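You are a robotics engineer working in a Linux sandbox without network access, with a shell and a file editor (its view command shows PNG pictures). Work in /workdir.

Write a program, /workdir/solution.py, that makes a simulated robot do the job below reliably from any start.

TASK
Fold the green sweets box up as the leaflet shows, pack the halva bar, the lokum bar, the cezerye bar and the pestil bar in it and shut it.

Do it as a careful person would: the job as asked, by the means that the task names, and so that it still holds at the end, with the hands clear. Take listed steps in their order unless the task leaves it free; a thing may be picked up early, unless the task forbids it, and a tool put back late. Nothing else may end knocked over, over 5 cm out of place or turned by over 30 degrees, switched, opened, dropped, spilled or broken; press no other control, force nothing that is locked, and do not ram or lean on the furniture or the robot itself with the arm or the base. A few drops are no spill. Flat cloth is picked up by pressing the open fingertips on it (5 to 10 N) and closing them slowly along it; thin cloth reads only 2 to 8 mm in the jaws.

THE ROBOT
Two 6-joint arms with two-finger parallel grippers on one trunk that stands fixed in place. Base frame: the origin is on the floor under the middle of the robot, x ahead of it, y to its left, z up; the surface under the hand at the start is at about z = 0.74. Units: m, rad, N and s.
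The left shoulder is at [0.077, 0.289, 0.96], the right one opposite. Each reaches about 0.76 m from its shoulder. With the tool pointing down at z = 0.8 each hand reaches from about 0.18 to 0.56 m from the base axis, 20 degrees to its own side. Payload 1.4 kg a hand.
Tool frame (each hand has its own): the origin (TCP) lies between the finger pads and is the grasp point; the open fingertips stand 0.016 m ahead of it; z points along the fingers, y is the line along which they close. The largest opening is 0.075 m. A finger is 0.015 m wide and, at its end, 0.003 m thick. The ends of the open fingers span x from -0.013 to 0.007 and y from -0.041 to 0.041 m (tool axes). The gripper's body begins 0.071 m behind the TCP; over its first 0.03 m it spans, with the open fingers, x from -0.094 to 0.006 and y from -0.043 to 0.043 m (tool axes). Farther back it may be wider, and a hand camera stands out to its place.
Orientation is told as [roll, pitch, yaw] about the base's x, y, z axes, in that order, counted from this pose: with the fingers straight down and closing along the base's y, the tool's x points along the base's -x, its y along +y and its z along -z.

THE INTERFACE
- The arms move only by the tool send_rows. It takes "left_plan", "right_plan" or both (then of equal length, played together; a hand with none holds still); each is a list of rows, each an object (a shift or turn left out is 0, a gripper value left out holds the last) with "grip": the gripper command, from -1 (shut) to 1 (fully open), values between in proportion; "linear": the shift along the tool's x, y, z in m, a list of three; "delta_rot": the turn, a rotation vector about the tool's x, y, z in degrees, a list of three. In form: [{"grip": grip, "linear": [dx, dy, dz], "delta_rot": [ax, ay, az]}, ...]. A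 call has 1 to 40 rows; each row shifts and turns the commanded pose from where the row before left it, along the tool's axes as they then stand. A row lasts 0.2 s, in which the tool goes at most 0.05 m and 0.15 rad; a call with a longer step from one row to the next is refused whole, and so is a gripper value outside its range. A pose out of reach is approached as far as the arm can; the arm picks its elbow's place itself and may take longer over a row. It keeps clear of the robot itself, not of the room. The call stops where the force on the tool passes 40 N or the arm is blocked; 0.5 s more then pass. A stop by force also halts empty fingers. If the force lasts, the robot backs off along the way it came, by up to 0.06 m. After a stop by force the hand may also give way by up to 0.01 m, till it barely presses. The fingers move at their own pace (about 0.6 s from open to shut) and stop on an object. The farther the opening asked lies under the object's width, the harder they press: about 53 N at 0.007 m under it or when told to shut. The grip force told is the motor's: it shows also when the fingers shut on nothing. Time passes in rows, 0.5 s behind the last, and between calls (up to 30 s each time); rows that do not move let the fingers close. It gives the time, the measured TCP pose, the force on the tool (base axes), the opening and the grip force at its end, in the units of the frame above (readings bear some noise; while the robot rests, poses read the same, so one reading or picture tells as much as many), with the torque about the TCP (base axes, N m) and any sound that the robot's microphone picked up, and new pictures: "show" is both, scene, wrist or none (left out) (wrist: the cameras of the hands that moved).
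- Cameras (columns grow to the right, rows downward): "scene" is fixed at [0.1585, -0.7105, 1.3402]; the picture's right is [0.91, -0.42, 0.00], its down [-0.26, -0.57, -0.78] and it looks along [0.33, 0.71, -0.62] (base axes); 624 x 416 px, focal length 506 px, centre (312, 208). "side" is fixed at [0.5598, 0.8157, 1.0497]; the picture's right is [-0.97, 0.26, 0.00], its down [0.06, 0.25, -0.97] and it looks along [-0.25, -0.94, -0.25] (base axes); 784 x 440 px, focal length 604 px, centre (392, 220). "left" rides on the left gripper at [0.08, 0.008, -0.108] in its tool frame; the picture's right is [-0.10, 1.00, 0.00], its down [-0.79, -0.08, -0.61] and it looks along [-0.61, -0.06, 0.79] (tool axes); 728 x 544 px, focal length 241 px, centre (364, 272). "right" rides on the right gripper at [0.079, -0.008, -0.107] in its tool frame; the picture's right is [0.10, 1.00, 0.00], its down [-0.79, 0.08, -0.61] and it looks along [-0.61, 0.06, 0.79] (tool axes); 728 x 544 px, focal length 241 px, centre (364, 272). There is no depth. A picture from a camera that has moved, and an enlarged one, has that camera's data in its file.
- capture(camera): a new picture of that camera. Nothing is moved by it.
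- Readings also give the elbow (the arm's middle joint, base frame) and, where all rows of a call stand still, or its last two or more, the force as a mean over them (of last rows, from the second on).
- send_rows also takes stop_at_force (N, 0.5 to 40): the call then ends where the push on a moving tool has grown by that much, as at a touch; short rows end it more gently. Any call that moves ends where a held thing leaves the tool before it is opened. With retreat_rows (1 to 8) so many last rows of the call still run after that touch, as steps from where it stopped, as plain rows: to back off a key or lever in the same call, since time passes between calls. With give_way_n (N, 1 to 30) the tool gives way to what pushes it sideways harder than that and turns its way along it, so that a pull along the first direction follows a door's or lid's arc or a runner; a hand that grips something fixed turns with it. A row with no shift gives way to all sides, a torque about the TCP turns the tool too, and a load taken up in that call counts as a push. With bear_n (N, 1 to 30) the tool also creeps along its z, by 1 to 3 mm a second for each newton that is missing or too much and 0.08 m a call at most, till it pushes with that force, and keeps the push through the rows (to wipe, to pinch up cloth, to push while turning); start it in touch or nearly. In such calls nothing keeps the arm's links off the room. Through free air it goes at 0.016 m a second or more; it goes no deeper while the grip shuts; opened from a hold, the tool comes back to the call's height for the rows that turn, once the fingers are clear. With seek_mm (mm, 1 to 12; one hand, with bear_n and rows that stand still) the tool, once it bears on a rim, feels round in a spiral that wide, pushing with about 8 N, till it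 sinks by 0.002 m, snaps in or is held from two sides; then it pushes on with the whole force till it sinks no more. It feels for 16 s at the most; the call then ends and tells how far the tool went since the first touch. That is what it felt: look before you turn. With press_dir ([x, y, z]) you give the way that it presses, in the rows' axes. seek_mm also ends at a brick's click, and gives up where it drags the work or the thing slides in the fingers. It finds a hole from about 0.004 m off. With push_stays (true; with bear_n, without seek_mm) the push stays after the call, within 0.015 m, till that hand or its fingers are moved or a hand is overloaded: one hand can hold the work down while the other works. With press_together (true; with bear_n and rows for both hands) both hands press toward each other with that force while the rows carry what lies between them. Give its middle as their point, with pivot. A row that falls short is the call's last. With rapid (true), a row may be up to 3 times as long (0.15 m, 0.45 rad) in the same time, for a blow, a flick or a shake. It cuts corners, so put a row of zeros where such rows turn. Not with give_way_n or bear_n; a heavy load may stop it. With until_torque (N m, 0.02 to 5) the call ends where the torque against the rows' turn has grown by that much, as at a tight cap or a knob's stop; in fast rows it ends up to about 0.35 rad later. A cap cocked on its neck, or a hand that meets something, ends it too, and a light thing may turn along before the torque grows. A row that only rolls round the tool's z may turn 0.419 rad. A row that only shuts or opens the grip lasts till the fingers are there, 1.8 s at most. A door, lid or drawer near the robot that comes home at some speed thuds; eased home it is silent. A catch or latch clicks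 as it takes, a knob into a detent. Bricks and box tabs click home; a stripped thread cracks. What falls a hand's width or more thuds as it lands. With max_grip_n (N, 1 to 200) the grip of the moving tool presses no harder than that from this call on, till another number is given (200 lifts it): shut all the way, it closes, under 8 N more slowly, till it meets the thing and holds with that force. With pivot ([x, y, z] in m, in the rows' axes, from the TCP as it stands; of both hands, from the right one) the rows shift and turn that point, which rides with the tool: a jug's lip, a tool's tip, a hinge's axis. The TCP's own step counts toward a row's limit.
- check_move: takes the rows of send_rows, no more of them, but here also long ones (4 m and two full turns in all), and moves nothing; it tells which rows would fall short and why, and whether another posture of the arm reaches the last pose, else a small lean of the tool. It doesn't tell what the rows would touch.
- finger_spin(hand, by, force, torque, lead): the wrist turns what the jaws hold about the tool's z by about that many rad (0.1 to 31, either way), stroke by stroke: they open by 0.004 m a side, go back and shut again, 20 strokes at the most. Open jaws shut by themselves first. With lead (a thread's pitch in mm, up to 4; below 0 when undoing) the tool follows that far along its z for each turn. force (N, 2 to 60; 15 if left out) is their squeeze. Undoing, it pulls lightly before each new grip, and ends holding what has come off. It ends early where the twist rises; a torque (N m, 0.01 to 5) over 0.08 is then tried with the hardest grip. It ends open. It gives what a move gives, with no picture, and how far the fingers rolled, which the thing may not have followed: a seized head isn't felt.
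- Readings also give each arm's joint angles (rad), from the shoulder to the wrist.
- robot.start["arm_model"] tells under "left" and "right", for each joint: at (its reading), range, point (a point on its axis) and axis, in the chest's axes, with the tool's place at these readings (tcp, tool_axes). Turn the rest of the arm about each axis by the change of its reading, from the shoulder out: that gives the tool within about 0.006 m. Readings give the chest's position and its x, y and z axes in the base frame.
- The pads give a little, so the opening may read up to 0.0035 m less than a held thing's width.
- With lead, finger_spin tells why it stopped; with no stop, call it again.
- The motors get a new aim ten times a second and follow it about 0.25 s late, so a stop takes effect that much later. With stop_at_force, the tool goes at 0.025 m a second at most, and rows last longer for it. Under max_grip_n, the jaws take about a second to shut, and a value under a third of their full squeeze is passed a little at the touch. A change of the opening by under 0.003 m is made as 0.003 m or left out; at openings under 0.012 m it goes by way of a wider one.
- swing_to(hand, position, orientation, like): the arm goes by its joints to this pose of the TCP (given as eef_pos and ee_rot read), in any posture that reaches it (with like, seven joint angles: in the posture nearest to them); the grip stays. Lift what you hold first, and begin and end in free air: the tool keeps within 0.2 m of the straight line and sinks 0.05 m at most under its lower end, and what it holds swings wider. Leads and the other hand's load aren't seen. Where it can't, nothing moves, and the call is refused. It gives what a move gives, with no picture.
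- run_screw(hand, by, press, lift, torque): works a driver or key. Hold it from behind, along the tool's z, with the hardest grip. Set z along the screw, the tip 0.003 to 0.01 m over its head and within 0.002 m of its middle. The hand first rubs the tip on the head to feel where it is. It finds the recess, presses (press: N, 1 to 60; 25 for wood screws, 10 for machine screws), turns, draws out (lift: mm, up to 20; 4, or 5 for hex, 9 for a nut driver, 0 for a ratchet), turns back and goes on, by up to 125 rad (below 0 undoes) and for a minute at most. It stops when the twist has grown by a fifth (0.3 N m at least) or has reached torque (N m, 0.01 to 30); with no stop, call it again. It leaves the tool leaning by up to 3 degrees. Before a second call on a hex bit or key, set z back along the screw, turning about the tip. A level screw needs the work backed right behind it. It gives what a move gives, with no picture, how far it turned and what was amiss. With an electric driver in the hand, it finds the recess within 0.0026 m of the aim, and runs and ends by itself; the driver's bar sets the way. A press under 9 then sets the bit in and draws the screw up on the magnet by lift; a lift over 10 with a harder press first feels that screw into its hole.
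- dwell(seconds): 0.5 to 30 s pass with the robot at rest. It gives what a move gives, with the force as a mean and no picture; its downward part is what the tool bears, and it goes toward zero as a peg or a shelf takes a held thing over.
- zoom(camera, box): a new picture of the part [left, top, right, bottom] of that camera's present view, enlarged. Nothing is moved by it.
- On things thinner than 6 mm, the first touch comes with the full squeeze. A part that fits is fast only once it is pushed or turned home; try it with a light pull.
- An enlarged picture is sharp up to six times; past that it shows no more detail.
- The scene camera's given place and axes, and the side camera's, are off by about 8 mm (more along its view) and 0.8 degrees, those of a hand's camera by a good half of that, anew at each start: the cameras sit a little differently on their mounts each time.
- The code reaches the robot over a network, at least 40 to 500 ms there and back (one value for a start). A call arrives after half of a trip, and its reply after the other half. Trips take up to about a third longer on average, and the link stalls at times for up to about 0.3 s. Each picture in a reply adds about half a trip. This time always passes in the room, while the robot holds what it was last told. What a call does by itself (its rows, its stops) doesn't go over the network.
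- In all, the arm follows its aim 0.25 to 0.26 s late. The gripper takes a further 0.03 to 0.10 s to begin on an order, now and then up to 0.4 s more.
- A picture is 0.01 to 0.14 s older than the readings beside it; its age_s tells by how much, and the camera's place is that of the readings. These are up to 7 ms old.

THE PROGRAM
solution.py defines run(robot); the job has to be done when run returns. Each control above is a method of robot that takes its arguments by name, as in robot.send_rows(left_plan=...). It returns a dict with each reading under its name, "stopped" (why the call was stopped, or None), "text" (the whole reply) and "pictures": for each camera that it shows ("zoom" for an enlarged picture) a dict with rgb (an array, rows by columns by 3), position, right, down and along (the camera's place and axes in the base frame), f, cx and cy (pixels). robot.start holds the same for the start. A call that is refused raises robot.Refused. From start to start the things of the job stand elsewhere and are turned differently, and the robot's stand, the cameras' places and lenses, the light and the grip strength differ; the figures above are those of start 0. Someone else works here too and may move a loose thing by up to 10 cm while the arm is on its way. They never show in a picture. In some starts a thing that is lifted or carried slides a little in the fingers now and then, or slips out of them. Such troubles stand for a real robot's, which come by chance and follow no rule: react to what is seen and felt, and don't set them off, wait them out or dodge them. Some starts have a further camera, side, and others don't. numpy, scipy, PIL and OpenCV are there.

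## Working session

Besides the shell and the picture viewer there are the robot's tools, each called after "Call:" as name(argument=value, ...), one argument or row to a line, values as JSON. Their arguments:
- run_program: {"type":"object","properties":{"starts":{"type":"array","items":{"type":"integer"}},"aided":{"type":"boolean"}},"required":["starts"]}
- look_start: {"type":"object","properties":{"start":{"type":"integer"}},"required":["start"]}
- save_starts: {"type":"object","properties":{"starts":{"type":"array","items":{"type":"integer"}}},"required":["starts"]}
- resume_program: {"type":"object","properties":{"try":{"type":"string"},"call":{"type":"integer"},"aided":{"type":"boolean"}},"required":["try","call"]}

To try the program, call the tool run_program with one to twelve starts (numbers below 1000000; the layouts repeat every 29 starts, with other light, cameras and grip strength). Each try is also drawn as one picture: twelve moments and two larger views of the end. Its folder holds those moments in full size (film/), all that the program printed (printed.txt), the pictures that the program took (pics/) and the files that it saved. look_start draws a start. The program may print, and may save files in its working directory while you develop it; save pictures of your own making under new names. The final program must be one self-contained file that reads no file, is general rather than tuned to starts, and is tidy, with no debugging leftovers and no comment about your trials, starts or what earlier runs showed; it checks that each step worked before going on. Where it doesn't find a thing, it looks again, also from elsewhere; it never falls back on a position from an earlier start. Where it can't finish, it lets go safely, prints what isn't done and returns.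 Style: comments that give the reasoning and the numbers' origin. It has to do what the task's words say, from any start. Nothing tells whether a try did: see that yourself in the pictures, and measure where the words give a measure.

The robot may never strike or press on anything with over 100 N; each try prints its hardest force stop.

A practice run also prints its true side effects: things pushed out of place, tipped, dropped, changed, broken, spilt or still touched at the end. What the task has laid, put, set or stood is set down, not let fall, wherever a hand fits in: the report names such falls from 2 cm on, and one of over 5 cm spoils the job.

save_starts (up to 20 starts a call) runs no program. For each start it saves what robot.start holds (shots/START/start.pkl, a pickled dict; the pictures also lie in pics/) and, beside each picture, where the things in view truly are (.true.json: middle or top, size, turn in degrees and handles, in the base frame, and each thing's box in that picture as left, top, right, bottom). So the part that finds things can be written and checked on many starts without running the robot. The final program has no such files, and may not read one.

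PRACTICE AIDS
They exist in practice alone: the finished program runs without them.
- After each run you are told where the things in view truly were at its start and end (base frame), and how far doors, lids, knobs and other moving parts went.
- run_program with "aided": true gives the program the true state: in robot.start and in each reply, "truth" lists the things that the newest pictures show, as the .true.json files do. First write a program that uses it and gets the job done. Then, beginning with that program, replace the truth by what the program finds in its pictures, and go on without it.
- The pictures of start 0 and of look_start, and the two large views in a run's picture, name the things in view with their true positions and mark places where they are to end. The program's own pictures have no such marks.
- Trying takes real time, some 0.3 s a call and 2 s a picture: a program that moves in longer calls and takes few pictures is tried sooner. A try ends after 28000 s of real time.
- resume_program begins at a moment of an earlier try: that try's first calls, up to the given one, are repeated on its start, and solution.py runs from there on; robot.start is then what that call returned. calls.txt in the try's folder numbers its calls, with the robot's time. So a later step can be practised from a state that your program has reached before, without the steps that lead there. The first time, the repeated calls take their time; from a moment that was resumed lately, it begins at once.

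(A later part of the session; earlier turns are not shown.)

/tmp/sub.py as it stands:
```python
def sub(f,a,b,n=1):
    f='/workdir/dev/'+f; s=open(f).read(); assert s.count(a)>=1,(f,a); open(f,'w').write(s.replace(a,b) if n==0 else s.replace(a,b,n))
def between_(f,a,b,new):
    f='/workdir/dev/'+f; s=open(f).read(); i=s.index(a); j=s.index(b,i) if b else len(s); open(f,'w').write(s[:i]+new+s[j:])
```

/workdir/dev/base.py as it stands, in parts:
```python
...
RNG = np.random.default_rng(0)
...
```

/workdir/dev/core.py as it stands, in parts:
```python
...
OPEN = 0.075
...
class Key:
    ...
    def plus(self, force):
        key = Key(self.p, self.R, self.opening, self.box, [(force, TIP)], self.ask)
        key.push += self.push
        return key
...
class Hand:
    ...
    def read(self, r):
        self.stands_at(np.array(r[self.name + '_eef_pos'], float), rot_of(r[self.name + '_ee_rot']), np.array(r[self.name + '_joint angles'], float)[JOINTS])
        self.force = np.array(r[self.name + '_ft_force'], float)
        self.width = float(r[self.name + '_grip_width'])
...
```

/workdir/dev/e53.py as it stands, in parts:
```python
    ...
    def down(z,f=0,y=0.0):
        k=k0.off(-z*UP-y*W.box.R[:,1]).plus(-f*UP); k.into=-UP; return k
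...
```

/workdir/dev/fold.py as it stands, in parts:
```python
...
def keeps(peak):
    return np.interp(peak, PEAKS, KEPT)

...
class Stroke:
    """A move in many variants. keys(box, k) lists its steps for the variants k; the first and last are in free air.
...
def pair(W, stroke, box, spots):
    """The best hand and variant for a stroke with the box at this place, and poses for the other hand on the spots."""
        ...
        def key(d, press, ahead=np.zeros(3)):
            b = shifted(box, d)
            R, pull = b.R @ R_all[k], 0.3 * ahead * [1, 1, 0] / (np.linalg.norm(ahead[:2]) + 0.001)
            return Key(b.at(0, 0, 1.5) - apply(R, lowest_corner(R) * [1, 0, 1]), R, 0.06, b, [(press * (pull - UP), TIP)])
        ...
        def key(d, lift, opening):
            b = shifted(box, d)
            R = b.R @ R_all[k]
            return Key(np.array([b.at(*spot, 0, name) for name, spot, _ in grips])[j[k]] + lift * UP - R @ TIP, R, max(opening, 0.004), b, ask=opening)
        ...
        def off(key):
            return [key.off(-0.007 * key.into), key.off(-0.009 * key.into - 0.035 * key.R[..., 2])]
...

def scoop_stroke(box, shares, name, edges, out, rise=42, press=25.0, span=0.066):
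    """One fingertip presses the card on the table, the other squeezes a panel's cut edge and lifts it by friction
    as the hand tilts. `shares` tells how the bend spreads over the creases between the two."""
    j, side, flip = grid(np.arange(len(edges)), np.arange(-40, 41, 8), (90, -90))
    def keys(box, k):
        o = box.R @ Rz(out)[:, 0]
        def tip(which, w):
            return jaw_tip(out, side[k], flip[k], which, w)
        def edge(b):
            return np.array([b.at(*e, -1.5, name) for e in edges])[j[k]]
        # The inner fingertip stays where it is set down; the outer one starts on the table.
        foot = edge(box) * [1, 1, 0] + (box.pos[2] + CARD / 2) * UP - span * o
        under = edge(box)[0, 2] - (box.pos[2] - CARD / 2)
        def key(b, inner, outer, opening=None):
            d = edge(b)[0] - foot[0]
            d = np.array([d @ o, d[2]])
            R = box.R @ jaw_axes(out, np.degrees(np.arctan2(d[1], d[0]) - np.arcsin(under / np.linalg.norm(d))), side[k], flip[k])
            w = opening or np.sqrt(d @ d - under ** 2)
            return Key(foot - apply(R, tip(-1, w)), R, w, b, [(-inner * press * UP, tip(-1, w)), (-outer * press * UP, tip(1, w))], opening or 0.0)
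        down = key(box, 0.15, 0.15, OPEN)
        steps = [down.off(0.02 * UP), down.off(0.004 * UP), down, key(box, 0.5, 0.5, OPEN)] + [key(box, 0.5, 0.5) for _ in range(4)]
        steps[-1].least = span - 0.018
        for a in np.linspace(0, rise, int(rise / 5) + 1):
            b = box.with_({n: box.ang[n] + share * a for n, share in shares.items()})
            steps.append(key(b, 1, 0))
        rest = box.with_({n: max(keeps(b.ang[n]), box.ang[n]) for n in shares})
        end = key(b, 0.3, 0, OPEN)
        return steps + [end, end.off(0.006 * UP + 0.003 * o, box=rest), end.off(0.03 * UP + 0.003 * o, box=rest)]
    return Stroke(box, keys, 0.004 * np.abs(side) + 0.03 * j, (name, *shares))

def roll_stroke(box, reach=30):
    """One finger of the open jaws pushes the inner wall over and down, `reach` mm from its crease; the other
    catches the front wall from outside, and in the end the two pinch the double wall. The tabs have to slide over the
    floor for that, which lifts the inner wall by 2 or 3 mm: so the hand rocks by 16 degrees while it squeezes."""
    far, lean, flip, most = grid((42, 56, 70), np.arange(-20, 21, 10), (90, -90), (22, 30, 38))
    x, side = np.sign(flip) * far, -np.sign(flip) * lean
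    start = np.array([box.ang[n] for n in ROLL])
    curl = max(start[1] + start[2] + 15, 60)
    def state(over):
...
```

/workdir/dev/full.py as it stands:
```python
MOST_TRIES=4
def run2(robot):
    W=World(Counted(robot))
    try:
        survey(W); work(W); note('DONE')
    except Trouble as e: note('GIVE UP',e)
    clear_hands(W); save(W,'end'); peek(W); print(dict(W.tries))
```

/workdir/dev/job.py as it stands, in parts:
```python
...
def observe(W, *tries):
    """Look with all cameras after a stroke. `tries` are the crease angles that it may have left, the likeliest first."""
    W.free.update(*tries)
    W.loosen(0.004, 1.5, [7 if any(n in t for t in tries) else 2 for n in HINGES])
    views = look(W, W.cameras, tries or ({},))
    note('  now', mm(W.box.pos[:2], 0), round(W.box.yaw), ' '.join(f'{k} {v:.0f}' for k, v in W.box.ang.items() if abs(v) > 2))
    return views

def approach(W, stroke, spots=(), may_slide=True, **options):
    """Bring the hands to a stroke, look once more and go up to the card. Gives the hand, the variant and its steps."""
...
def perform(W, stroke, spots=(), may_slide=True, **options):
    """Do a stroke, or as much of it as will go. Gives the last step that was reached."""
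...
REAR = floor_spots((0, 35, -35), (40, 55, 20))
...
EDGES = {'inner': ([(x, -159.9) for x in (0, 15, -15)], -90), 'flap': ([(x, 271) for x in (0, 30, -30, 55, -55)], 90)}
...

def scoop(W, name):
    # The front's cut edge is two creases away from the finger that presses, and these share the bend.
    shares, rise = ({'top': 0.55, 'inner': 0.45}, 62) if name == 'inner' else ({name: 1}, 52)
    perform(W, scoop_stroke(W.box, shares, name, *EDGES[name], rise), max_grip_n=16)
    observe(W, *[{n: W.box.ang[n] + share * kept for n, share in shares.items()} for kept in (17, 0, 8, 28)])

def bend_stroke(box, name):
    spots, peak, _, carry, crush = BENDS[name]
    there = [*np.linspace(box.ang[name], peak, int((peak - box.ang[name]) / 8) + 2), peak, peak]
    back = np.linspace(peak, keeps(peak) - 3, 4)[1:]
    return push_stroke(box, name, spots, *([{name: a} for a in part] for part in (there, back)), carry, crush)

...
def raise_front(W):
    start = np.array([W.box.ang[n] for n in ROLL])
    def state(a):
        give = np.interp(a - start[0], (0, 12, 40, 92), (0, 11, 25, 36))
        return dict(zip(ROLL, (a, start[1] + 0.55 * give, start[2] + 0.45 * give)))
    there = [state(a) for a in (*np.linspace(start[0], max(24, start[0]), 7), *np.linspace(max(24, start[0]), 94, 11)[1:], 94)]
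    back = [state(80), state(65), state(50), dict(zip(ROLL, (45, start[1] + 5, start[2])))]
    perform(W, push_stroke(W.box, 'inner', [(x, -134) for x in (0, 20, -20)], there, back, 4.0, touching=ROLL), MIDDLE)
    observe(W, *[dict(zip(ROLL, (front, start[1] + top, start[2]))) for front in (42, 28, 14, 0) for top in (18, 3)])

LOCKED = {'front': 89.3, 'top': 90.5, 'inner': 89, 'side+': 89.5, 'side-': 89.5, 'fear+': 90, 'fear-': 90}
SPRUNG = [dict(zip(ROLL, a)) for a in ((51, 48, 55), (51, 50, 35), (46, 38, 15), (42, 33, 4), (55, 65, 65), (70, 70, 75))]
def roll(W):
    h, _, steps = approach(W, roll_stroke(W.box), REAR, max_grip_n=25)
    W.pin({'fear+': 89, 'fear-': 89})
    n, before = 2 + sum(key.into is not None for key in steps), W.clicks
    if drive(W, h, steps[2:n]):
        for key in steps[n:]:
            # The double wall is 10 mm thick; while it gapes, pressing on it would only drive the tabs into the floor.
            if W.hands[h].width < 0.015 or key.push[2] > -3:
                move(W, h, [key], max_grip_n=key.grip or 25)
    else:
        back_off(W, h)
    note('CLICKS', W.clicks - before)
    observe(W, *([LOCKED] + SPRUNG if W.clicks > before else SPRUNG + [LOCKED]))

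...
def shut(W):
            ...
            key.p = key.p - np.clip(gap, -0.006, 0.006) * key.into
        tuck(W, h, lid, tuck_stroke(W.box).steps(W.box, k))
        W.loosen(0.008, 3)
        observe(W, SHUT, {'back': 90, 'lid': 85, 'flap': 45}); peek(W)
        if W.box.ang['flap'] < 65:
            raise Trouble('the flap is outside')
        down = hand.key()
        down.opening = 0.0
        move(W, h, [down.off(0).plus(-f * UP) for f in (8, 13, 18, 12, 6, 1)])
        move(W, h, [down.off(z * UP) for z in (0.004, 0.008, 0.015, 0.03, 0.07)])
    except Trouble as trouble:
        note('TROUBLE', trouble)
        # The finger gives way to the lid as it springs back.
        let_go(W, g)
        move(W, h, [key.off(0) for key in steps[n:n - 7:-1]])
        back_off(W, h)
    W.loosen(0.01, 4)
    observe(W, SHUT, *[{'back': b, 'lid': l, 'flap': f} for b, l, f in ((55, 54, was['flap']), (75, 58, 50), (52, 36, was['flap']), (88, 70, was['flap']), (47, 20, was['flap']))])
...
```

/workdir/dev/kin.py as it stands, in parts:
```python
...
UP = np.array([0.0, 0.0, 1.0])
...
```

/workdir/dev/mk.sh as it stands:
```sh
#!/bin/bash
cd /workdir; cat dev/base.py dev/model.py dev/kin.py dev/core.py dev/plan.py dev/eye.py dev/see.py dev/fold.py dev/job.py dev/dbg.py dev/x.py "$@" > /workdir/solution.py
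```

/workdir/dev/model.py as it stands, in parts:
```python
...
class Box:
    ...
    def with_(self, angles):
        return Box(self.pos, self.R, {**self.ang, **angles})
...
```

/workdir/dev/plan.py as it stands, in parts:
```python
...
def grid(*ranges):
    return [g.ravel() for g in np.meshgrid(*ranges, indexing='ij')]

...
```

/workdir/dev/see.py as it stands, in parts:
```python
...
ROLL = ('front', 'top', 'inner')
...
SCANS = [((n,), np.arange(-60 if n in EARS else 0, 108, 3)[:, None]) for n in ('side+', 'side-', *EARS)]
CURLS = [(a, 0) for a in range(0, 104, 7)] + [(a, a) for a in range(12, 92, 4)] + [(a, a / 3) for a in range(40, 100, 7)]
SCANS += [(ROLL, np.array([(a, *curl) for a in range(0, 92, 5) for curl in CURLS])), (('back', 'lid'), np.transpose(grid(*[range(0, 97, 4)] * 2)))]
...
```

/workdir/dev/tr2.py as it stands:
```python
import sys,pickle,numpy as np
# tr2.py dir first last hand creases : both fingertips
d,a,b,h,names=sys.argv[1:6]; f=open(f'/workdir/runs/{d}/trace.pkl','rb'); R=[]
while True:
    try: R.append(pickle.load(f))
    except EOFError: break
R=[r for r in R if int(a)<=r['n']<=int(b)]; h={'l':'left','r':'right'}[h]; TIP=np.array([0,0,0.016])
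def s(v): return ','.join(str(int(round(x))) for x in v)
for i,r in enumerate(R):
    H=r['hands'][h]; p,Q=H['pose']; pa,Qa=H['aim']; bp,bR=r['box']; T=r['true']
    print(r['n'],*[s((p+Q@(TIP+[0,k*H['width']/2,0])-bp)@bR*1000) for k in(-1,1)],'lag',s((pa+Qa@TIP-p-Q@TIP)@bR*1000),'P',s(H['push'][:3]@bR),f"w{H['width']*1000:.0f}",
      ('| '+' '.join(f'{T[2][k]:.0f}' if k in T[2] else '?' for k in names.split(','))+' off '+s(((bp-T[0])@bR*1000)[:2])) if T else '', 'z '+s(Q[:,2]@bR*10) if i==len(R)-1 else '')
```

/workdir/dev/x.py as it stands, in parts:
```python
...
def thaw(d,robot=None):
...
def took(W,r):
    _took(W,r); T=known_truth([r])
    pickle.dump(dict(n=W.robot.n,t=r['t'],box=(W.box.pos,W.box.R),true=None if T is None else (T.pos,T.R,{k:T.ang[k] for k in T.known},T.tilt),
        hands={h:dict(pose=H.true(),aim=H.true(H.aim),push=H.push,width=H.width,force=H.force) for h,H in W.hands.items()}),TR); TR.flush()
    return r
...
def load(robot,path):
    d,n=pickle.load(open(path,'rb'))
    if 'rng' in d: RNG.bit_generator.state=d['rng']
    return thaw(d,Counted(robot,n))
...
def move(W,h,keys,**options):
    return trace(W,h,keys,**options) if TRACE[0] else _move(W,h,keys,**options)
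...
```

```bash
cd /workdir; cp -r dev dev_old_0410; cat /tmp/sub.py; cat > /tmp/p.py <<'E'
exec(open('/tmp/sub.py').read())
sub('fold.py','''def scoop_stroke(box, shares, name, edges, out, rise=42, press=25.0, span=0.066):
    """One fingertip presses the card on the table, the other squeezes a panel's cut edge and lifts it by friction
    as the hand tilts. `shares` tells how the bend spreads over the creases between the two."""
''','''def scoop_stroke(box, name, edges, out, span, rise, press=25.0, split=False):
    """One fingertip presses the card on the table, the other, `span` away, squeezes a panel's cut edge and lifts it
    by friction as the hand tilts."""
    wide = span + 0.009
''')
between_('fold.py',"        down = key(box, 0.15, 0.15, OPEN)","def roll_stroke",'''        down = key(box, 0.15, 0.15, wide)
        steps = [down.off(0.02 * UP), down.off(0.004 * UP), down, key(box, 0.5, 0.5, wide)] + [key(box, 0.5, 0.5) for _ in range(4)]
        steps[-1].least = span - 0.018
        for n, a in enumerate(np.linspace(0, rise, int(rise / 5) + 1)):
            b = box.with_({name: box.ang[name] + a})
            steps.append(key(b, 1, 0))
            if split and n % 2: steps[-1].least = 0.001
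        rest = box.with_({name: max(keeps(b.ang[name]), box.ang[name])})
        end = key(b, 0.3, 0, wide)
        return steps + [end, end.off(0.006 * UP + 0.003 * o, box=rest), end.off(0.03 * UP + 0.003 * o, box=rest)]
    return Stroke(box, keys, 0.004 * np.abs(side) + 0.03 * j, (name,))

''')
between_('job.py',"def scoop(W, name):","def bend_stroke",'''def scoop(W, name):
    # A crease softens once it has been bent, so of two in a row the one that gives first takes the larger share from then on.
    # The tabs clear the floor only if that is the inner wall's; so there the finger stands on that crease and keeps the other flat.
    span, rise = (0.0405, 45) if name == 'inner' else (0.066, 52)
    again = W.whim > 0
    perform(W, scoop_stroke(W.box, name, *EDGES[name], span, rise, 29 if again else 25, RNG.random() < 0.5), max_grip_n=22 if again else 16)
    observe(W, *[{name: W.box.ang[name] + kept} for kept in (14, 0, 7, 24)])

''')
sub('job.py',"start[1] + 0.55 * give, start[2] + 0.45 * give","start[1] + 0.3 * give, start[2] + 0.7 * give")
sub('job.py',"dict(zip(ROLL, (45, start[1] + 5, start[2])))]","dict(zip(ROLL, (45, start[1], start[2] + 5)))]")
sub('job.py',"(front, start[1] + top, start[2]))) for front in (42, 28, 14, 0) for top in (18, 3)])",
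 "(front, max(start[1], top), max(start[2], inner)))) for front in (38, 24, 10) for top, inner in ((9, 36), (7, 52), (38, 0))])")
sub('job.py',"SPRUNG = [dict(zip(ROLL, a)) for a in ((51, 48, 55), (51, 50, 35), (46, 38, 15), (42, 33, 4), (55, 65, 65), (70, 70, 75))]",
 "SPRUNG = [dict(zip(ROLL, a)) for a in ((51, 25, 68), (46, 12, 50), (52, 56, 45), (42, 10, 35), (46, 38, 15), (70, 60, 90))]")
sub('job.py',"approach(W, roll_stroke(W.box), REAR, max_grip_n=25)","approach(W, roll_stroke(W.box, min(30 + 60 * W.whim, 36)), REAR, max_grip_n=25)")
sub('job.py',"max_grip_n=key.grip or 25)","max_grip_n=key.grip or min(25 + 300 * W.whim, 50))")
sub('see.py',"CURLS = [(a, 0) for a in range(0, 104, 7)] + [(a, a) for a in range(12, 92, 4)] + [(a, a / 3) for a in range(40, 100, 7)]",
 "CURLS = [(a / 4, a) for a in range(0, 90, 6)] + [(a, a) for a in range(12, 92, 6)] + [(a, 0) for a in range(12, 62, 7)] + [(55, 20), (55, 35), (40, 75), (60, 90)]")
sub('job.py',"        move(W, h, [down.off(0).plus(-f * UP) for f in (8, 13, 18, 12, 6, 1)])\n","        move(W, h, [down.off(0).plus(-f * UP) for f in (3, 1)])\n")
sub('x.py',"width=H.width,force=H.force)","width=H.width,force=H.force,grip=r[h+'_grip_force'])")
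sub('full.py',"MOST_TRIES=4","MOST_TRIES=6")
sub('tr2.py','''f"w{H['width']*1000:.0f}",''','''f"w{H['width']*1000:.0f} g{H.get('grip',0):.0f}",''')
E
python3 /tmp/p.py; grep -n "scoop_stroke" dev/feas.py dev/off.py; cat dev/feas.py | head -45; cat dev/off.py | head -30
```

```text
def sub(f,a,b,n=1):
    f='/workdir/dev/'+f; s=open(f).read(); assert s.count(a)>=1,(f,a); open(f,'w').write(s.replace(a,b) if n==0 else s.replace(a,b,n))
def between_(f,a,b,new):
    f='/workdir/dev/'+f; s=open(f).read(); i=s.index(a); j=s.index(b,i) if b else len(s); open(f,'w').write(s[:i]+new+s[j:])
exec(open('/workdir/dev/off.py').read())
LAY=pickle.load(open('/workdir/dev/lay.pkl','rb'))
def world(n,state=None):
    W=offline(thaw(state or LAY[n]),False); W.cur=''; g=globals(); bars={b:W.things[b] for b in BARS if b in W.things}; W.out=[]
    def look(W,cams,tries=({},)): W.box=W.box.with_(tries[0]); return []
    g['look']=look; g['snap']=lambda *a:[]
    g['find_bar']=lambda name,*a,**k:(bars[name],1.0)
    play=W.play
    def play2(commands,opening=None,rest=2,**o):
        r=play(commands,opening,rest,**o)
        for h in opening or {}:
            if o.get('max_grip_n')==6: W.hands[h].width=0.032
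            elif W.hands[h].opening==0 and W.cur in BARS: W.hands[h].width=0.032
        if W.cur=='roll' and o.get('max_grip_n')==8: W.clicks+=1
        return r
    W.play=play2
    def set_down2(W,h,above,down,away):
        x=down.R[:,0]; bars[W.cur]=block([*(down.p+down.R@GRASP)[:2],TABLE+BAR[2]],BAR,Rz(np.degrees(np.arctan2(x[1],x[0])))); SD(W,h,above,down,away)
    g['set_down']=set_down2
    def begun(W,name): W.cur=name; W.out.append('| '+name); W.states[name]=freeze2(W)
    W.states={}
    g['begun']=begun
    def note(*a):
        if a[0]=='READY': W.out.append(f'{a[1][0]}{a[3]}')
        elif a[0]=='SLIDE': W.out.append(f'S({a[2][0]*100:.0f},{a[2][1]*100:.0f},{a[2][2]:.0f})')
        elif a[0] in('TROUBLE','TUCK','out of reach'): W.out.append(' '.join(map(str,a[:2])))
        elif a[0]=='PACK': W.out.append(f'x{a[2]},{a[4]},{a[5]},{a[6]}')
    g['note']=note
    return W
SD=set_down
def freeze2(W):
    s=W.__dict__.pop('states'); d=freeze(W); W.states=s; return d
if __name__=='__main__':
    for n in map(int,sys.argv[1:]):
        W=world(n); t=time.process_time()
        try: work(W); clear_hands(W); r='OK'
        except Trouble as e: r='FAIL '+str(e)
        print(n,r,f'cpu {time.process_time()-t:.0f}',W.stat['calls'],mm(W.stat['arm'],0),mm(W.stat['trunk'],0),mm(W.box.pos[:2],0),round(W.box.yaw),' '.join(W.out),flush=True)
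        pickle.dump(W.states,open(f'/tmp/off/states{n}.pkl','wb'))
import os,sys,pickle
os.makedirs('/tmp/off',exist_ok=True); _cwd=os.getcwd(); os.chdir('/tmp/off')
exec(''.join(open('/workdir/dev/'+f).read() for f in('base.py','model.py','kin.py','core.py','plan.py','eye.py','see.py','fold.py','job.py','dbg.py','x.py')))
os.chdir(_cwd)
class Fake:
    def __init__(s,n): s.start=pickle.load(open(f'/workdir/shots/{n}/start.pkl','rb'))
def why(W,h,s,touching=(),mate=None):
    """binding constraints for one key"""
    hand=W.hands[h]; out={}
    depth=np.r_[TIP[2]-hand_balls(s.opening)[:,2],[1]*(3+ARM_BALLS)]; margin=np.clip(0.003+0.1*depth,0,0.012)
    for told in (0,1):
        p,R=hand.told(s.p[None],s.R[None],s.push[None]) if told else (s.p[None],s.R[None])
        q,room,j=hand.chain.ik(p,R); out['room%d'%told]=float(((room+0.02)/0.05 if told else (room-0.03)/0.2)[0]),int(np.argmin(np.minimum(q-hand.chain.lo,hand.chain.hi-q)))
        c,r=arm_balls(p,R,j,s.opening)
        g=np.where(depth>0.02+told,c[...,2]-r-TABLE-CARD,1)[0]/margin; out['table%d'%told]=g.min(),g.argmin()
        for name,b in (TRUNK if told else {**TRUNK,**W.things,**panel_blocks(s.box or W.box)}).items():
            counts=depth>0.045 if name in touching else depth<1 if name==h else True
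            g=np.where(counts,block_gap(c,r,b)-(0.003 if told else -0.004*(name in TRUNK)),1)[0]/margin; out[name+str(told)]=g.min(),g.argmin()
    return ' '.join(f'{k}:{v[0]:.2f}#{v[1]}' for k,v in sorted(out.items(),key=lambda kv:kv[1][0])[:2])
def diag(W,st,n=3):
    keys=st.keys(W.box,np.arange(len(st.cost)))
    for h in HANDS:
        sc=np.array([ease(W,h,s.p,s.R,s.opening,s.box,NOBODY,st.touching,-9,s.push) for s in keys[::2]+keys[-1:]])
        for i in np.argsort(st.cost-sc.min(0))[:n]:
            j=sc[:,i].argmin(); s=(st.steps(W.box,i)[::2]+st.steps(W.box,i)[-1:])[j]
            print(h,i,round(sc[j,i],2),'cost',round(st.cost[i],2),'key',2*j,'z',s.R[:,2].round(2),'x',s.R[:,0].round(2),why(W,h,s,st.touching))

import json,glob
def shot_truth(n): return sum([json.load(open(f))['things'] for f in glob.glob(f'/workdir/shots/{n}/pics/000_*.true.json')],[])
```

```bash
cd /workdir; cat > /tmp/t.py <<'E'
exec(open('/workdir/dev/off.py').read())
for d,c in (('086_start7',440),('086_start3',425),('086_start23',591),('086_start28',514),('086_start12',453),('086_start17',420)):
    W=thaw(pickle.load(open(f'/workdir/runs/{d}/state_{c:04d}.pkl','rb'))[0]); o=[]
    for rise in (45,38,30):
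        st=scoop_stroke(W.box,'inner',*EDGES['inner'],0.0405,rise)
        w,h,i,_=pair(W,st,W.box,())
        o.append((rise,round(w,2),h,None if h is None else grid(np.arange(3),np.arange(-40,41,8),(90,-90))[1][i]))
    print(d,o)
E
OMP_NUM_THREADS=1 python3 /tmp/t.py
```

```text
086_start7 [(45, np.float64(0.42), 'right', np.int64(32)), (38, np.float64(0.61), 'right', np.int64(32)), (30, np.float64(0.79), 'right', np.int64(16))]
086_start3 [(45, np.float64(0.63), 'right', np.int64(24)), (38, np.float64(0.69), 'right', np.int64(24)), (30, np.float64(0.91), 'right', np.int64(16))]
086_start23 [(45, np.float64(0.41), 'left', np.int64(-24)), (38, np.float64(0.53), 'left', np.int64(-32)), (30, np.float64(0.68), 'left', np.int64(-24))]
086_start28 [(45, np.float64(0.5), 'right', np.int64(32)), (38, np.float64(0.64), 'right', np.int64(24)), (30, np.float64(0.84), 'right', np.int64(32))]
086_start12 [(45, np.float64(0.49), 'right', np.int64(24)), (38, np.float64(0.62), 'right', np.int64(24)), (30, np.float64(0.89), 'right', np.int64(24))]
086_start17 [(45, np.float64(0.48), 'right', np.int64(24)), (38, np.float64(0.57), 'right', np.int64(32)), (30, np.float64(0.63), 'right', np.int64(24))]
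```

```bash
cd /workdir; cat > /tmp/p.py <<'E'
exec(open('/tmp/sub.py').read())
sub('job.py',"(0.0405, 45) if name == 'inner'","(0.0405, max(39 - W.box.ang[name], 33)) if name == 'inner'")
E
python3 /tmp/p.py; dev/mk.sh dev/full.py; python3 -c "compile(open('solution.py').read(),'s','exec')"; cd dev; (OMP_NUM_THREADS=1 timeout 500 python3 feas.py 9 > /tmp/f9.txt 2>&1 & OMP_NUM_THREADS=1 timeout 500 python3 feas.py 22 > /tmp/f22.txt 2>&1; wait); cat /tmp/f9.txt /tmp/f22.txt | cut -c1-1500
```

```text
9 OK cpu 173 750 -17.0 13.0 [371.0, -37.0] 161 | side- edge r1.13 | side- l0.83 | side+ edge r1.02 | side+ r0.71 | fear+ S(2,3,-10) r1.14 l0.69 | fear- l0.97 | bear+ r0.98 | bear- r0.89 | inner edge S(3,1,-10) r1.21 r0.49 | front l0.87 | roll S(-2,1,3) r1.18 l0.93 | flap edge r1.16 | flap r0.83 | wing+ edge r1.03 | wing+ r0.75 | wing- edge r0.97 | wing- S(-2,2,-41) r1.19 r0.82 | halva l0.91 x-60,16,0,0 NEAR(l,-17.0,50.0) NEAR(l,-9.0,49.0) | lokum l0.97 x-20,-40,0,0 | cezerye r0.45 x20,0,0,14 | pestil r1.04 x60,0,0,0 | lift r0.87 | raise r0.85 | shut r0.89 TUCK 1.01
22 OK cpu 318 922 -3.0 0.0 [404.0, 143.0] 167 | side- edge l1.13 | side- l0.85 | side+ edge l0.85 | side+ S(6,1,21) l1.21 r0.85 | fear+ S(4,-2,13) l1.19 r0.92 | fear- l0.97 | bear+ r0.91 | bear- l0.82 | inner edge S(2,0,-2) l1.18 r0.49 | front S(1,-1,0) l1.18 l0.72 | roll S(-1,-2,-12) l1.18 l0.91 | flap edge S(1,-2,-35) l1.18 r1.03 | flap r0.81 | wing+ edge l0.68 | wing+ r0.87 NEAR(r,-3.0,24.0) | wing- edge S(-1,2,-28) l1.2 r1.01 | wing- S(0,0,-35) l1.15 r0.85 | halva N-9 xNone,-32,0,0 | halva l1.04 x-60,0,0,0 | lokum l1.16 x-20,-8,0,0 | cezerye N-9 l1.15 TROUBLE the cezerye bar is out of reach | cezerye N-9 l1.2 TROUBLE the cezerye bar is out of reach | cezerye N-9 xNone,32,0,0 | cezerye l-0.39 xNone,-16,-18,0 |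 cezerye r0.5 x20,-32,0,0 | pestil r0.79 x60,24,0,0 | lift S(-4,2,-1) l1.21 l0.08 | raise r0.95 | shut r0.95 TUCK 1.0
```

Call:
run_program(
  starts=[29,31,36,38,39,43,46,48,51,52,55,57],
  aided=true,
)

```text
start 29: the program ran to its end; ended at 884 s after 562 calls; force stops 0; side effects: none; picture: runs/089_start29/film.png
truly, at the start (base frame, m): green sweets box middle [0.334, -0.073, 0.741], turned 21.0 degrees; halva bar middle [0.301, 0.329, 0.749], turned 162.0 degrees; green sweets box inside top [0.333, -0.072, 0.743], turned 21.0 degrees; lokum bar middle [0.517, 0.267, 0.749], turned -113.0 degrees; cezerye bar middle [0.25, -0.306, 0.749], turned 104.0 degrees; pestil bar middle [0.412, -0.285, 0.749], turned 25.0 degrees; green sweets box wall top middle [0.374, -0.181, 0.741], turned to -0.0 degrees (shut 90.0, open 0.0); green sweets box inner wall middle [0.383, -0.205, 0.741], turned to 0.0 degrees (shut 90.0, open 0.0); green sweets box front wall middle [0.365, -0.157, 0.741], turned to -0.0 degrees (shut 90.0, open 0.0); green sweets box lid middle [0.272, 0.089, 0.741], turned to -0.0 degrees (shut 90.0, open 0.0); green sweets box right lid wing middle [0.373, 0.13, 0.741], turned to 0.0 degrees (shut 90.0, open 0.0); green sweets box back wall middle [0.302, 0.01, 0.741], turned to -0.0 degrees (shut 90.0, open 0.0); green sweets box left front ear middle [0.255, -0.201, 0.741], turned to -0.0 degrees (shut 90.0, open 0.0); green sweets box right back ear middle [0.413, 0.052, 0.741], turned to 0.0 degrees (shut 90.0, open 0.0); green sweets box lid flap middle [0.244, 0.163, 0.741], turned to 0.0 degrees (shut 90.0, open 0.0); green sweets box left side middle [0.222, -0.116, 0.741], turned to 0.0 degrees (shut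 90.0, open 0.0)
truly, at the end (base frame, m): green sweets box middle [0.435, -0.113, 0.742], turned 11.0 degrees; halva bar middle [0.301, 0.329, 0.749], turned 162.0 degrees; green sweets box inside top [0.434, -0.111, 0.743], turned 11.0 degrees; lokum bar middle [0.517, 0.267, 0.749], turned -113.0 degrees; cezerye bar middle [0.25, -0.306, 0.749], turned 104.0 degrees; pestil bar middle [0.415, -0.305, 0.749], turned 15.0 degrees; green sweets box left front ear middle [0.378, -0.189, 0.767], turned to 88.9 degrees (shut 90.0, open 0.0); green sweets box left side middle [0.338, -0.132, 0.764], turned to 84.0 degrees (shut 90.0, open 0.0); green sweets box lid flap middle [0.385, 0.135, 0.742], turned to 0.0 degrees (shut 90.0, open 0.0); green sweets box inner wall middle [0.462, -0.25, 0.745], turned to 11.4 degrees (shut 90.0, open 0.0); green sweets box wall top middle [0.457, -0.226, 0.742], turned to -1.1 degrees (shut 90.0, open 0.0); green sweets box front wall middle [0.452, -0.2, 0.742], turned to -0.5 degrees (shut 90.0, open 0.0); green sweets box left back ear middle [0.35, -0.065, 0.767], turned to 90.1 degrees (shut 90.0, open 0.0); green sweets box left lid wing middle [0.294, 0.039, 0.742], turned to 0.2 degrees (shut 90.0, open 0.0); green sweets box right front ear middle [0.515, -0.162, 0.766], turned to 87.6 degrees (shut 90.0, open 0.0); green sweets box lid middle [0.401, 0.057, 0.742], turned to 0.2 degrees (shut 90.0, open 0.0)
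truly, parts that move: green sweets box wall top turns from 90 (shut) to 0 (open) degrees: -0 at the start, -4.2 to 0.6 on the way, -1.1 at the end; green sweets box inner wall turns from 90 (shut) to 0 (open) degrees: 0 at the start, 0 to 40 on the way, 11.4 at the end; green sweets box front wall turns from 90 (shut) to 0 (open) degrees: -0 at the start, -2.5 to 0.2 on the way, -0.5 at the end; green sweets box lid turns from 90 (shut) to 0 (open) degrees: -0 at the start, -0 to 0.2 on the way, 0.2 at the end; green sweets box right lid wing turns from 90 (shut) to 0 (open) degrees: 0 at the start, 0 to 0 on the way, 0 at the end; green sweets box back wall turns from 90 (shut) to 0 (open) degrees: -0 at the start, -0.4 to 0.2 on the way, 0.1 at the end; green sweets box left front ear turns from 90 (shut) to 0 (open) degrees: -0 at the start, -15.1 to 158.5 on the way, 88.9 at the end; green sweets box right back ear turns from 90 (shut) to 0 (open) degrees: 0 at the start, -32.1 to 162.7 on the way, 92.2 at the end
{'side+ edge': 1, 'side+': 2, 'side- edge': 1, 'side-': 2, 'fear+': 1, 'fear-': 1, 'bear+': 1, 'bear-': 1, 'side+ upright': 1, 'side- upright': 1, 'inner edge': 6}

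start 31: the program ran to its end; ended at 764 s after 537 calls; force stops 0; side effects: none; picture: runs/089_start31/film.png
truly, at the start (base frame, m): green sweets box middle [0.333, -0.114, 0.741], turned -28.0 degrees; halva bar middle [0.206, 0.254, 0.749], turned 67.0 degrees; green sweets box inside top [0.333, -0.112, 0.743], turned -28.0 degrees; lokum bar middle [0.515, 0.259, 0.749], turned 33.0 degrees; cezerye bar middle [0.504, -0.294, 0.749], turned -96.0 degrees; pestil bar middle [0.396, -0.453, 0.749], turned -65.0 degrees; green sweets box inner wall middle [0.267, -0.238, 0.741], turned to 0.0 degrees (shut 90.0, open 0.0); green sweets box wall top middle [0.279, -0.215, 0.741], turned to -0.0 degrees (shut 90.0, open 0.0); green sweets box left back ear middle [0.269, 0.02, 0.741], turned to 0.0 degrees (shut 90.0, open 0.0); green sweets box front wall middle [0.291, -0.193, 0.741], turned to -0.0 degrees (shut 90.0, open 0.0); green sweets box left lid wing middle [0.319, 0.093, 0.741], turned to 0.0 degrees (shut 90.0, open 0.0); green sweets box right front ear middle [0.395, -0.251, 0.741], turned to -0.0 degrees (shut 90.0, open 0.0); green sweets box left side middle [0.228, -0.058, 0.741], turned to 0.0 degrees (shut 90.0, open 0.0); green sweets box back wall middle [0.375, -0.035, 0.741], turned to -0.0 degrees (shut 90.0, open 0.0); green sweets box lid middle [0.414, 0.039, 0.741], turned to -0.0 degrees (shut 90.0, open 0.0); green sweets box right side middle [0.438, -0.17, 0.741], turned to 0.0 degrees (shut 90.0, open 0.0)
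truly, at the end (base frame, m): green sweets box middle [0.424, -0.12, 0.742], turned 0.0 degrees; halva bar middle [0.206, 0.254, 0.749], turned 67.0 degrees; green sweets box inside top [0.424, -0.118, 0.743], turned 0.0 degrees; lokum bar middle [0.515, 0.259, 0.749], turned 33.0 degrees; cezerye bar middle [0.51, -0.33, 0.749], turned -91.0 degrees; pestil bar middle [0.396, -0.453, 0.749], turned -65.0 degrees; green sweets box left front ear middle [0.353, -0.184, 0.768], turned to 87.5 degrees (shut 90.0, open 0.0); green sweets box inner wall middle [0.424, -0.26, 0.745], turned to 10.8 degrees (shut 90.0, open 0.0); green sweets box wall top middle [0.424, -0.235, 0.742], turned to -1.5 degrees (shut 90.0, open 0.0); green sweets box front wall middle [0.424, -0.209, 0.742], turned to -1.0 degrees (shut 90.0, open 0.0); green sweets box left side middle [0.325, -0.119, 0.764], turned to 82.6 degrees (shut 90.0, open 0.0); green sweets box lid flap middle [0.425, 0.133, 0.742], turned to 0.0 degrees (shut 90.0, open 0.0); green sweets box right front ear middle [0.494, -0.184, 0.767], turned to 87.7 degrees (shut 90.0, open 0.0); green sweets box left lid wing middle [0.316, 0.056, 0.742], turned to 0.0 degrees (shut 90.0, open 0.0); green sweets box left back ear middle [0.35, -0.056, 0.767], turned to 89.2 degrees (shut 90.0, open 0.0); green sweets box lid middle [0.425, 0.053, 0.742], turned to 0.2 degrees (shut 90.0, open 0.0)
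truly, parts that move: green sweets box inner wall turns from 90 (shut) to 0 (open) degrees: 0 at the start, 0 to 38.9 on the way, 10.8 at the end; green sweets box wall top turns from 90 (shut) to 0 (open) degrees: -0 at the start, -4.2 to 0.5 on the way, -1.5 at the end; green sweets box left back ear turns from 90 (shut) to 0 (open) degrees: 0 at the start, -16.3 to 158.4 on the way, 89.2 at the end; green sweets box front wall turns from 90 (shut) to 0 (open) degrees: -0 at the start, -2.6 to 0.3 on the way, -1 at the end; green sweets box left lid wing turns from 90 (shut) to 0 (open) degrees: 0 at the start, 0 to 0 on the way, 0 at the end; green sweets box right front ear turns from 90 (shut) to 0 (open) degrees: -0 at the start, -34 to 156.5 on the way, 87.7 at the end; green sweets box left side turns from 90 (shut) to 0 (open) degrees: 0 at the start, 0 to 140.2 on the way, 82.6 at the end; green sweets box back wall turns from 90 (shut) to 0 (open) degrees: -0 at the start, -0.4 to 0.1 on the way, 0.1 at the end
{'side+ edge': 1, 'side+': 1, 'side- edge': 1, 'side-': 2, 'fear+': 1, 'fear-': 1, 'bear+': 1, 'bear-': 1, 'side+ upright': 1, 'side- upright': 1, 'inner edge': 6}

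start 36: the program ran to its end; ended at 842 s after 573 calls; force stops 0; side effects: none; picture: runs/089_start36/film.png
truly, at the start (base frame, m): green sweets box middle [0.394, -0.186, 0.741], turned 9.0 degrees; halva bar middle [0.297, 0.228, 0.749], turned 61.0 degrees; green sweets box inside top [0.394, -0.184, 0.743], turned 9.0 degrees; lokum bar middle [0.627, 0.201, 0.749], turned -118.0 degrees; cezerye bar middle [0.319, -0.429, 0.749], turned -13.0 degrees; pestil bar middle [0.487, -0.405, 0.749], turned -77.0 degrees; green sweets box left lid wing middle [0.259, -0.029, 0.741], turned to 0.0 degrees (shut 90.0, open 0.0); green sweets box left side middle [0.276, -0.205, 0.741], turned to 0.0 degrees (shut 90.0, open 0.0); green sweets box left front ear middle [0.291, -0.295, 0.741], turned to -0.0 degrees (shut 90.0, open 0.0); green sweets box lid flap middle [0.354, 0.064, 0.741], turned to 0.0 degrees (shut 90.0, open 0.0); green sweets box lid middle [0.367, -0.015, 0.741], turned to -0.0 degrees (shut 90.0, open 0.0); green sweets box front wall middle [0.408, -0.274, 0.741], turned to -0.0 degrees (shut 90.0, open 0.0); green sweets box left back ear middle [0.263, -0.117, 0.741], turned to 0.0 degrees (shut 90.0, open 0.0); green sweets box wall top middle [0.412, -0.299, 0.741], turned to -0.0 degrees (shut 90.0, open 0.0); green sweets box inner wall middle [0.416, -0.324, 0.741], turned to 0.0 degrees (shut 90.0, open 0.0); green sweets box back wall middle [0.38, -0.098, 0.741], turned to -0.0 degrees (shut 90.0, open 0.0)
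truly, at the end (base frame, m): green sweets box middle [0.416, -0.208, 0.742], turned -7.0 degrees; halva bar middle [0.297, 0.228, 0.749], turned 61.0 degrees; green sweets box inside top [0.416, -0.207, 0.743], turned -7.0 degrees; lokum bar middle [0.627, 0.201, 0.749], turned -118.0 degrees; cezerye bar middle [0.319, -0.429, 0.749], turned -13.0 degrees; pestil bar middle [0.488, -0.425, 0.749], turned -81.0 degrees; green sweets box left front ear middle [0.338, -0.264, 0.766], turned to 87.0 degrees (shut 90.0, open 0.0); green sweets box left side middle [0.318, -0.196, 0.764], turned to 85.7 degrees (shut 90.0, open 0.0); green sweets box wall top middle [0.401, -0.323, 0.742], turned to -0.3 degrees (shut 90.0, open 0.0); green sweets box front wall middle [0.404, -0.297, 0.742], turned to -0.0 degrees (shut 90.0, open 0.0); green sweets box inner wall middle [0.398, -0.348, 0.742], turned to 0.4 degrees (shut 90.0, open 0.0); green sweets box left back ear middle [0.351, -0.135, 0.766], turned to 85.8 degrees (shut 90.0, open 0.0); green sweets box right front ear middle [0.479, -0.281, 0.768], turned to 87.6 degrees (shut 90.0, open 0.0); green sweets box right side middle [0.515, -0.221, 0.764], turned to 81.5 degrees (shut 90.0, open 0.0); green sweets box back wall middle [0.427, -0.12, 0.742], turned to -0.0 degrees (shut 90.0, open 0.0); green sweets box right back ear middle [0.497, -0.155, 0.767], turned to 89.5 degrees (shut 90.0, open 0.0)
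truly, parts that move: green sweets box left lid wing turns from 90 (shut) to 0 (open) degrees: 0 at the start, 0 to 0.1 on the way, 0.1 at the end; green sweets box left side turns from 90 (shut) to 0 (open) degrees: 0 at the start, 0 to 141.9 on the way, 85.7 at the end; green sweets box left front ear turns from 90 (shut) to 0 (open) degrees: -0 at the start, -26.7 to 155.3 on the way, 87 at the end; green sweets box lid flap turns from 90 (shut) to 0 (open) degrees: 0 at the start, 0 to 0 on the way, 0 at the end; green sweets box lid turns from 90 (shut) to 0 (open) degrees: -0 at the start, -0.1 to 0.2 on the way, 0 at the end; green sweets box front wall turns from 90 (shut) to 0 (open) degrees: -0 at the start, -0.4 to 0.3 on the way, -0 at the end; green sweets box left back ear turns from 90 (shut) to 0 (open) degrees: 0 at the start, -26.8 to 160.1 on the way, 85.8 at the end; green sweets box wall top turns from 90 (shut) to 0 (open) degrees: -0 at the start, -0.4 to -0 on the way, -0.3 at the end
{'side- edge': 1, 'side-': 3, 'side+ edge': 4, 'side+': 1, 'fear+': 1, 'fear-': 1, 'bear+': 2, 'bear-': 2, 'side+ upright': 1, 'side- upright': 1, 'inner edge': 6}

start 38: the program ran to its end; ended at 1166 s after 806 calls; force stops 1, the hardest at 40 N; side effects: none; picture: runs/089_start38/film.png
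truly, at the start (base frame, m): green sweets box middle [0.361, -0.109, 0.741], turned -140.0 degrees; halva bar middle [0.289, 0.234, 0.749], turned -108.0 degrees; green sweets box inside top [0.362, -0.11, 0.743], turned -140.0 degrees; lokum bar middle [0.635, 0.156, 0.749], turned -15.0 degrees; cezerye bar middle [0.299, -0.319, 0.749], turned -2.0 degrees; pestil bar middle [0.474, -0.473, 0.749], turned 10.0 degrees; green sweets box right back ear middle [0.327, -0.253, 0.741], turned to 0.0 degrees (shut 90.0, open 0.0); green sweets box right lid wing middle [0.391, -0.313, 0.741], turned to 0.0 degrees (shut 90.0, open 0.0); green sweets box right side middle [0.27, -0.185, 0.741], turned to 0.0 degrees (shut 90.0, open 0.0); green sweets box back wall middle [0.419, -0.177, 0.741], turned to -0.0 degrees (shut 90.0, open 0.0); green sweets box inner wall middle [0.271, -0.001, 0.741], turned to 0.0 degrees (shut 90.0, open 0.0); green sweets box wall top middle [0.287, -0.021, 0.741], turned to -0.0 degrees (shut 90.0, open 0.0); green sweets box lid middle [0.473, -0.241, 0.741], turned to -0.0 degrees (shut 90.0, open 0.0); green sweets box front wall middle [0.304, -0.04, 0.741], turned to -0.0 degrees (shut 90.0, open 0.0); green sweets box left front ear middle [0.393, 0.038, 0.741], turned to -0.0 degrees (shut 90.0, open 0.0); green sweets box right front ear middle [0.211, -0.115, 0.741], turned to -0.0 degrees (shut 90.0, open 0.0)
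truly, at the end (base frame, m): green sweets box middle [0.393, -0.116, 0.742], turned -90.0 degrees; halva bar middle [0.289, 0.234, 0.749], turned -108.0 degrees; green sweets box inside top [0.395, -0.116, 0.743], turned -90.0 degrees; lokum bar middle [0.635, 0.156, 0.749], turned -15.0 degrees; cezerye bar middle [0.274, -0.345, 0.749], turned -12.0 degrees; pestil bar middle [0.474, -0.473, 0.749], turned 10.0 degrees; green sweets box right front ear middle [0.328, -0.185, 0.766], turned to 87.2 degrees (shut 90.0, open 0.0); green sweets box right side middle [0.393, -0.214, 0.764], turned to 85.3 degrees (shut 90.0, open 0.0); green sweets box right back ear middle [0.457, -0.189, 0.766], turned to 88.3 degrees (shut 90.0, open 0.0); green sweets box front wall middle [0.304, -0.115, 0.742], turned to -0.1 degrees (shut 90.0, open 0.0); green sweets box wall top middle [0.278, -0.115, 0.742], turned to -0.2 degrees (shut 90.0, open 0.0); green sweets box inner wall middle [0.253, -0.114, 0.742], turned to 0.3 degrees (shut 90.0, open 0.0); green sweets box left front ear middle [0.33, -0.042, 0.769], turned to 88.6 degrees (shut 90.0, open 0.0); green sweets box back wall middle [0.483, -0.116, 0.742], turned to 0.0 degrees (shut 90.0, open 0.0); green sweets box right lid wing middle [0.568, -0.226, 0.742], turned to 0.2 degrees (shut 90.0, open 0.0); green sweets box left side middle [0.394, -0.015, 0.764], turned to 78.6 degrees (shut 90.0, open 0.0)
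truly, parts that move: green sweets box right back ear turns from 90 (shut) to 0 (open) degrees: 0 at the start, -19.2 to 158.1 on the way, 88.3 at the end; green sweets box right lid wing turns from 90 (shut) to 0 (open) degrees: 0 at the start, 0 to 0.2 on the way, 0.2 at the end; green sweets box right side turns from 90 (shut) to 0 (open) degrees: 0 at the start, 0 to 139.8 on the way, 85.3 at the end; green sweets box back wall turns from 90 (shut) to 0 (open) degrees: -0 at the start, -1.8 to 1.2 on the way, 0 at the end; green sweets box inner wall turns from 90 (shut) to 0 (open) degrees: 0 at the start, 0 to 0.6 on the way, 0.3 at the end; green sweets box wall top turns from 90 (shut) to 0 (open) degrees: -0 at the start, -0.4 to -0 on the way, -0.2 at the end; green sweets box lid turns from 90 (shut) to 0 (open) degrees: -0 at the start, -0.6 to 1.4 on the way, -0 at the end; green sweets box front wall turns from 90 (shut) to 0 (open) degrees: -0 at the start, -0.2 to 1 on the way, -0.1 at the end
{'side- edge': 6, 'side-': 1, 'side+ edge': 1, 'side+': 2, 'fear+': 2, 'fear-': 2, 'bear+': 2, 'bear-': 1, 'side+ upright': 1, 'side- upright': 1, 'inner edge': 6}

start 39: the program ran to its end; ended at 986 s after 611 calls; force stops 0; side effects: none; picture: runs/089_start39/film.png
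truly, at the start (base frame, m): green sweets box middle [0.274, -0.087, 0.741], turned 8.0 degrees; halva bar middle [0.289, 0.244, 0.749], turned 74.0 degrees; green sweets box inside top [0.274, -0.086, 0.743], turned 8.0 degrees; lokum bar middle [0.488, 0.239, 0.749], turned -68.0 degrees; cezerye bar middle [0.249, -0.402, 0.749], turned -151.0 degrees; pestil bar middle [0.36, -0.46, 0.749], turned -68.0 degrees; green sweets box back wall middle [0.262, 0.001, 0.741], turned to -0.0 degrees (shut 90.0, open 0.0); green sweets box lid middle [0.25, 0.084, 0.741], turned to -0.0 degrees (shut 90.0, open 0.0); green sweets box inner wall middle [0.293, -0.227, 0.741], turned to 0.0 degrees (shut 90.0, open 0.0); green sweets box wall top middle [0.29, -0.201, 0.741], turned to -0.0 degrees (shut 90.0, open 0.0); green sweets box right back ear middle [0.38, 0.017, 0.741], turned to 0.0 degrees (shut 90.0, open 0.0); green sweets box right lid wing middle [0.358, 0.102, 0.741], turned to 0.0 degrees (shut 90.0, open 0.0); green sweets box left back ear middle [0.144, -0.016, 0.741], turned to 0.0 degrees (shut 90.0, open 0.0); green sweets box front wall middle [0.286, -0.176, 0.741], turned to -0.0 degrees (shut 90.0, open 0.0); green sweets box left lid wing middle [0.142, 0.072, 0.741], turned to 0.0 degrees (shut 90.0, open 0.0); green sweets box lid flap middle [0.239, 0.163, 0.741], turned to 0.0 degrees (shut 90.0, open 0.0)
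truly, at the end (base frame, m): green sweets box middle [0.368, -0.114, 0.742], turned 21.0 degrees; halva bar middle [0.289, 0.244, 0.749], turned 74.0 degrees; green sweets box inside top [0.367, -0.113, 0.743], turned 21.0 degrees; lokum bar middle [0.488, 0.239, 0.749], turned -68.0 degrees; cezerye bar middle [0.249, -0.402, 0.749], turned -151.0 degrees; pestil bar middle [0.36, -0.46, 0.749], turned -68.0 degrees; green sweets box left front ear middle [0.326, -0.2, 0.767], turned to 86.4 degrees (shut 90.0, open 0.0); green sweets box inner wall middle [0.419, -0.245, 0.744], turned to 8.5 degrees (shut 90.0, open 0.0); green sweets box left side middle [0.276, -0.15, 0.764], turned to 85.4 degrees (shut 90.0, open 0.0); green sweets box wall top middle [0.41, -0.222, 0.742], turned to -1.5 degrees (shut 90.0, open 0.0); green sweets box front wall middle [0.4, -0.197, 0.742], turned to -0.7 degrees (shut 90.0, open 0.0); green sweets box lid flap middle [0.276, 0.121, 0.742], turned to 0.1 degrees (shut 90.0, open 0.0); green sweets box right front ear middle [0.457, -0.149, 0.767], turned to 87.4 degrees (shut 90.0, open 0.0); green sweets box left back ear middle [0.276, -0.081, 0.766], turned to 87.2 degrees (shut 90.0, open 0.0); green sweets box right lid wing middle [0.405, 0.089, 0.742], turned to 0.1 degrees (shut 90.0, open 0.0); green sweets box lid middle [0.305, 0.047, 0.742], turned to 0.1 degrees (shut 90.0, open 0.0)
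truly, parts that move: green sweets box back wall turns from 90 (shut) to 0 (open) degrees: -0 at the start, -0.4 to 0.2 on the way, -0 at the end; green sweets box lid turns from 90 (shut) to 0 (open) degrees: -0 at the start, -0 to 0.2 on the way, 0.1 at the end; green sweets box inner wall turns from 90 (shut) to 0 (open) degrees: 0 at the start, 0 to 30.1 on the way, 8.5 at the end; green sweets box wall top turns from 90 (shut) to 0 (open) degrees: -0 at the start, -3.6 to 0.2 on the way, -1.5 at the end; green sweets box right back ear turns from 90 (shut) to 0 (open) degrees: 0 at the start, -23.9 to 161.4 on the way, 91.2 at the end; green sweets box right lid wing turns from 90 (shut) to 0 (open) degrees: 0 at the start, 0 to 0.1 on the way, 0.1 at the end; green sweets box left back ear turns from 90 (shut) to 0 (open) degrees: 0 at the start, -17.3 to 154.5 on the way, 87.2 at the end; green sweets box front wall turns from 90 (shut) to 0 (open) degrees: -0 at the start, -2.2 to 0.4 on the way, -0.7 at the end
{'side+ edge': 1, 'side+': 1, 'side- edge': 1, 'side-': 2, 'fear+': 1, 'fear-': 1, 'bear+': 1, 'bear-': 1, 'side+ upright': 1, 'inner edge': 6}

start 43: the program ran to its end; ended at 302 s after 211 calls; force stops 0; side effects: none; picture: runs/089_start43/film.png
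truly, at the start (base frame, m): green sweets box middle [0.413, -0.053, 0.741], turned -14.0 degrees; halva bar middle [0.384, 0.423, 0.749], turned -171.0 degrees; green sweets box inside top [0.414, -0.052, 0.743], turned -14.0 degrees; lokum bar middle [0.324, 0.331, 0.749], turned 84.0 degrees; cezerye bar middle [0.503, -0.273, 0.749], turned 87.0 degrees; pestil bar middle [0.329, -0.303, 0.749], turned 100.0 degrees; green sweets box wall top middle [0.385, -0.165, 0.741], turned to -0.0 degrees (shut 90.0, open 0.0); green sweets box front wall middle [0.392, -0.14, 0.741], turned to -0.0 degrees (shut 90.0, open 0.0); green sweets box inner wall middle [0.379, -0.19, 0.741], turned to 0.0 degrees (shut 90.0, open 0.0); green sweets box left front ear middle [0.276, -0.113, 0.741], turned to -0.0 degrees (shut 90.0, open 0.0); green sweets box left lid wing middle [0.351, 0.144, 0.741], turned to 0.0 degrees (shut 90.0, open 0.0); green sweets box left back ear middle [0.32, 0.062, 0.741], turned to 0.0 degrees (shut 90.0, open 0.0); green sweets box right front ear middle [0.506, -0.171, 0.741], turned to -0.0 degrees (shut 90.0, open 0.0); green sweets box left side middle [0.298, -0.024, 0.741], turned to 0.0 degrees (shut 90.0, open 0.0); green sweets box right side middle [0.529, -0.082, 0.741], turned to 0.0 degrees (shut 90.0, open 0.0); green sweets box lid middle [0.456, 0.115, 0.741], turned to -0.0 degrees (shut 90.0, open 0.0)
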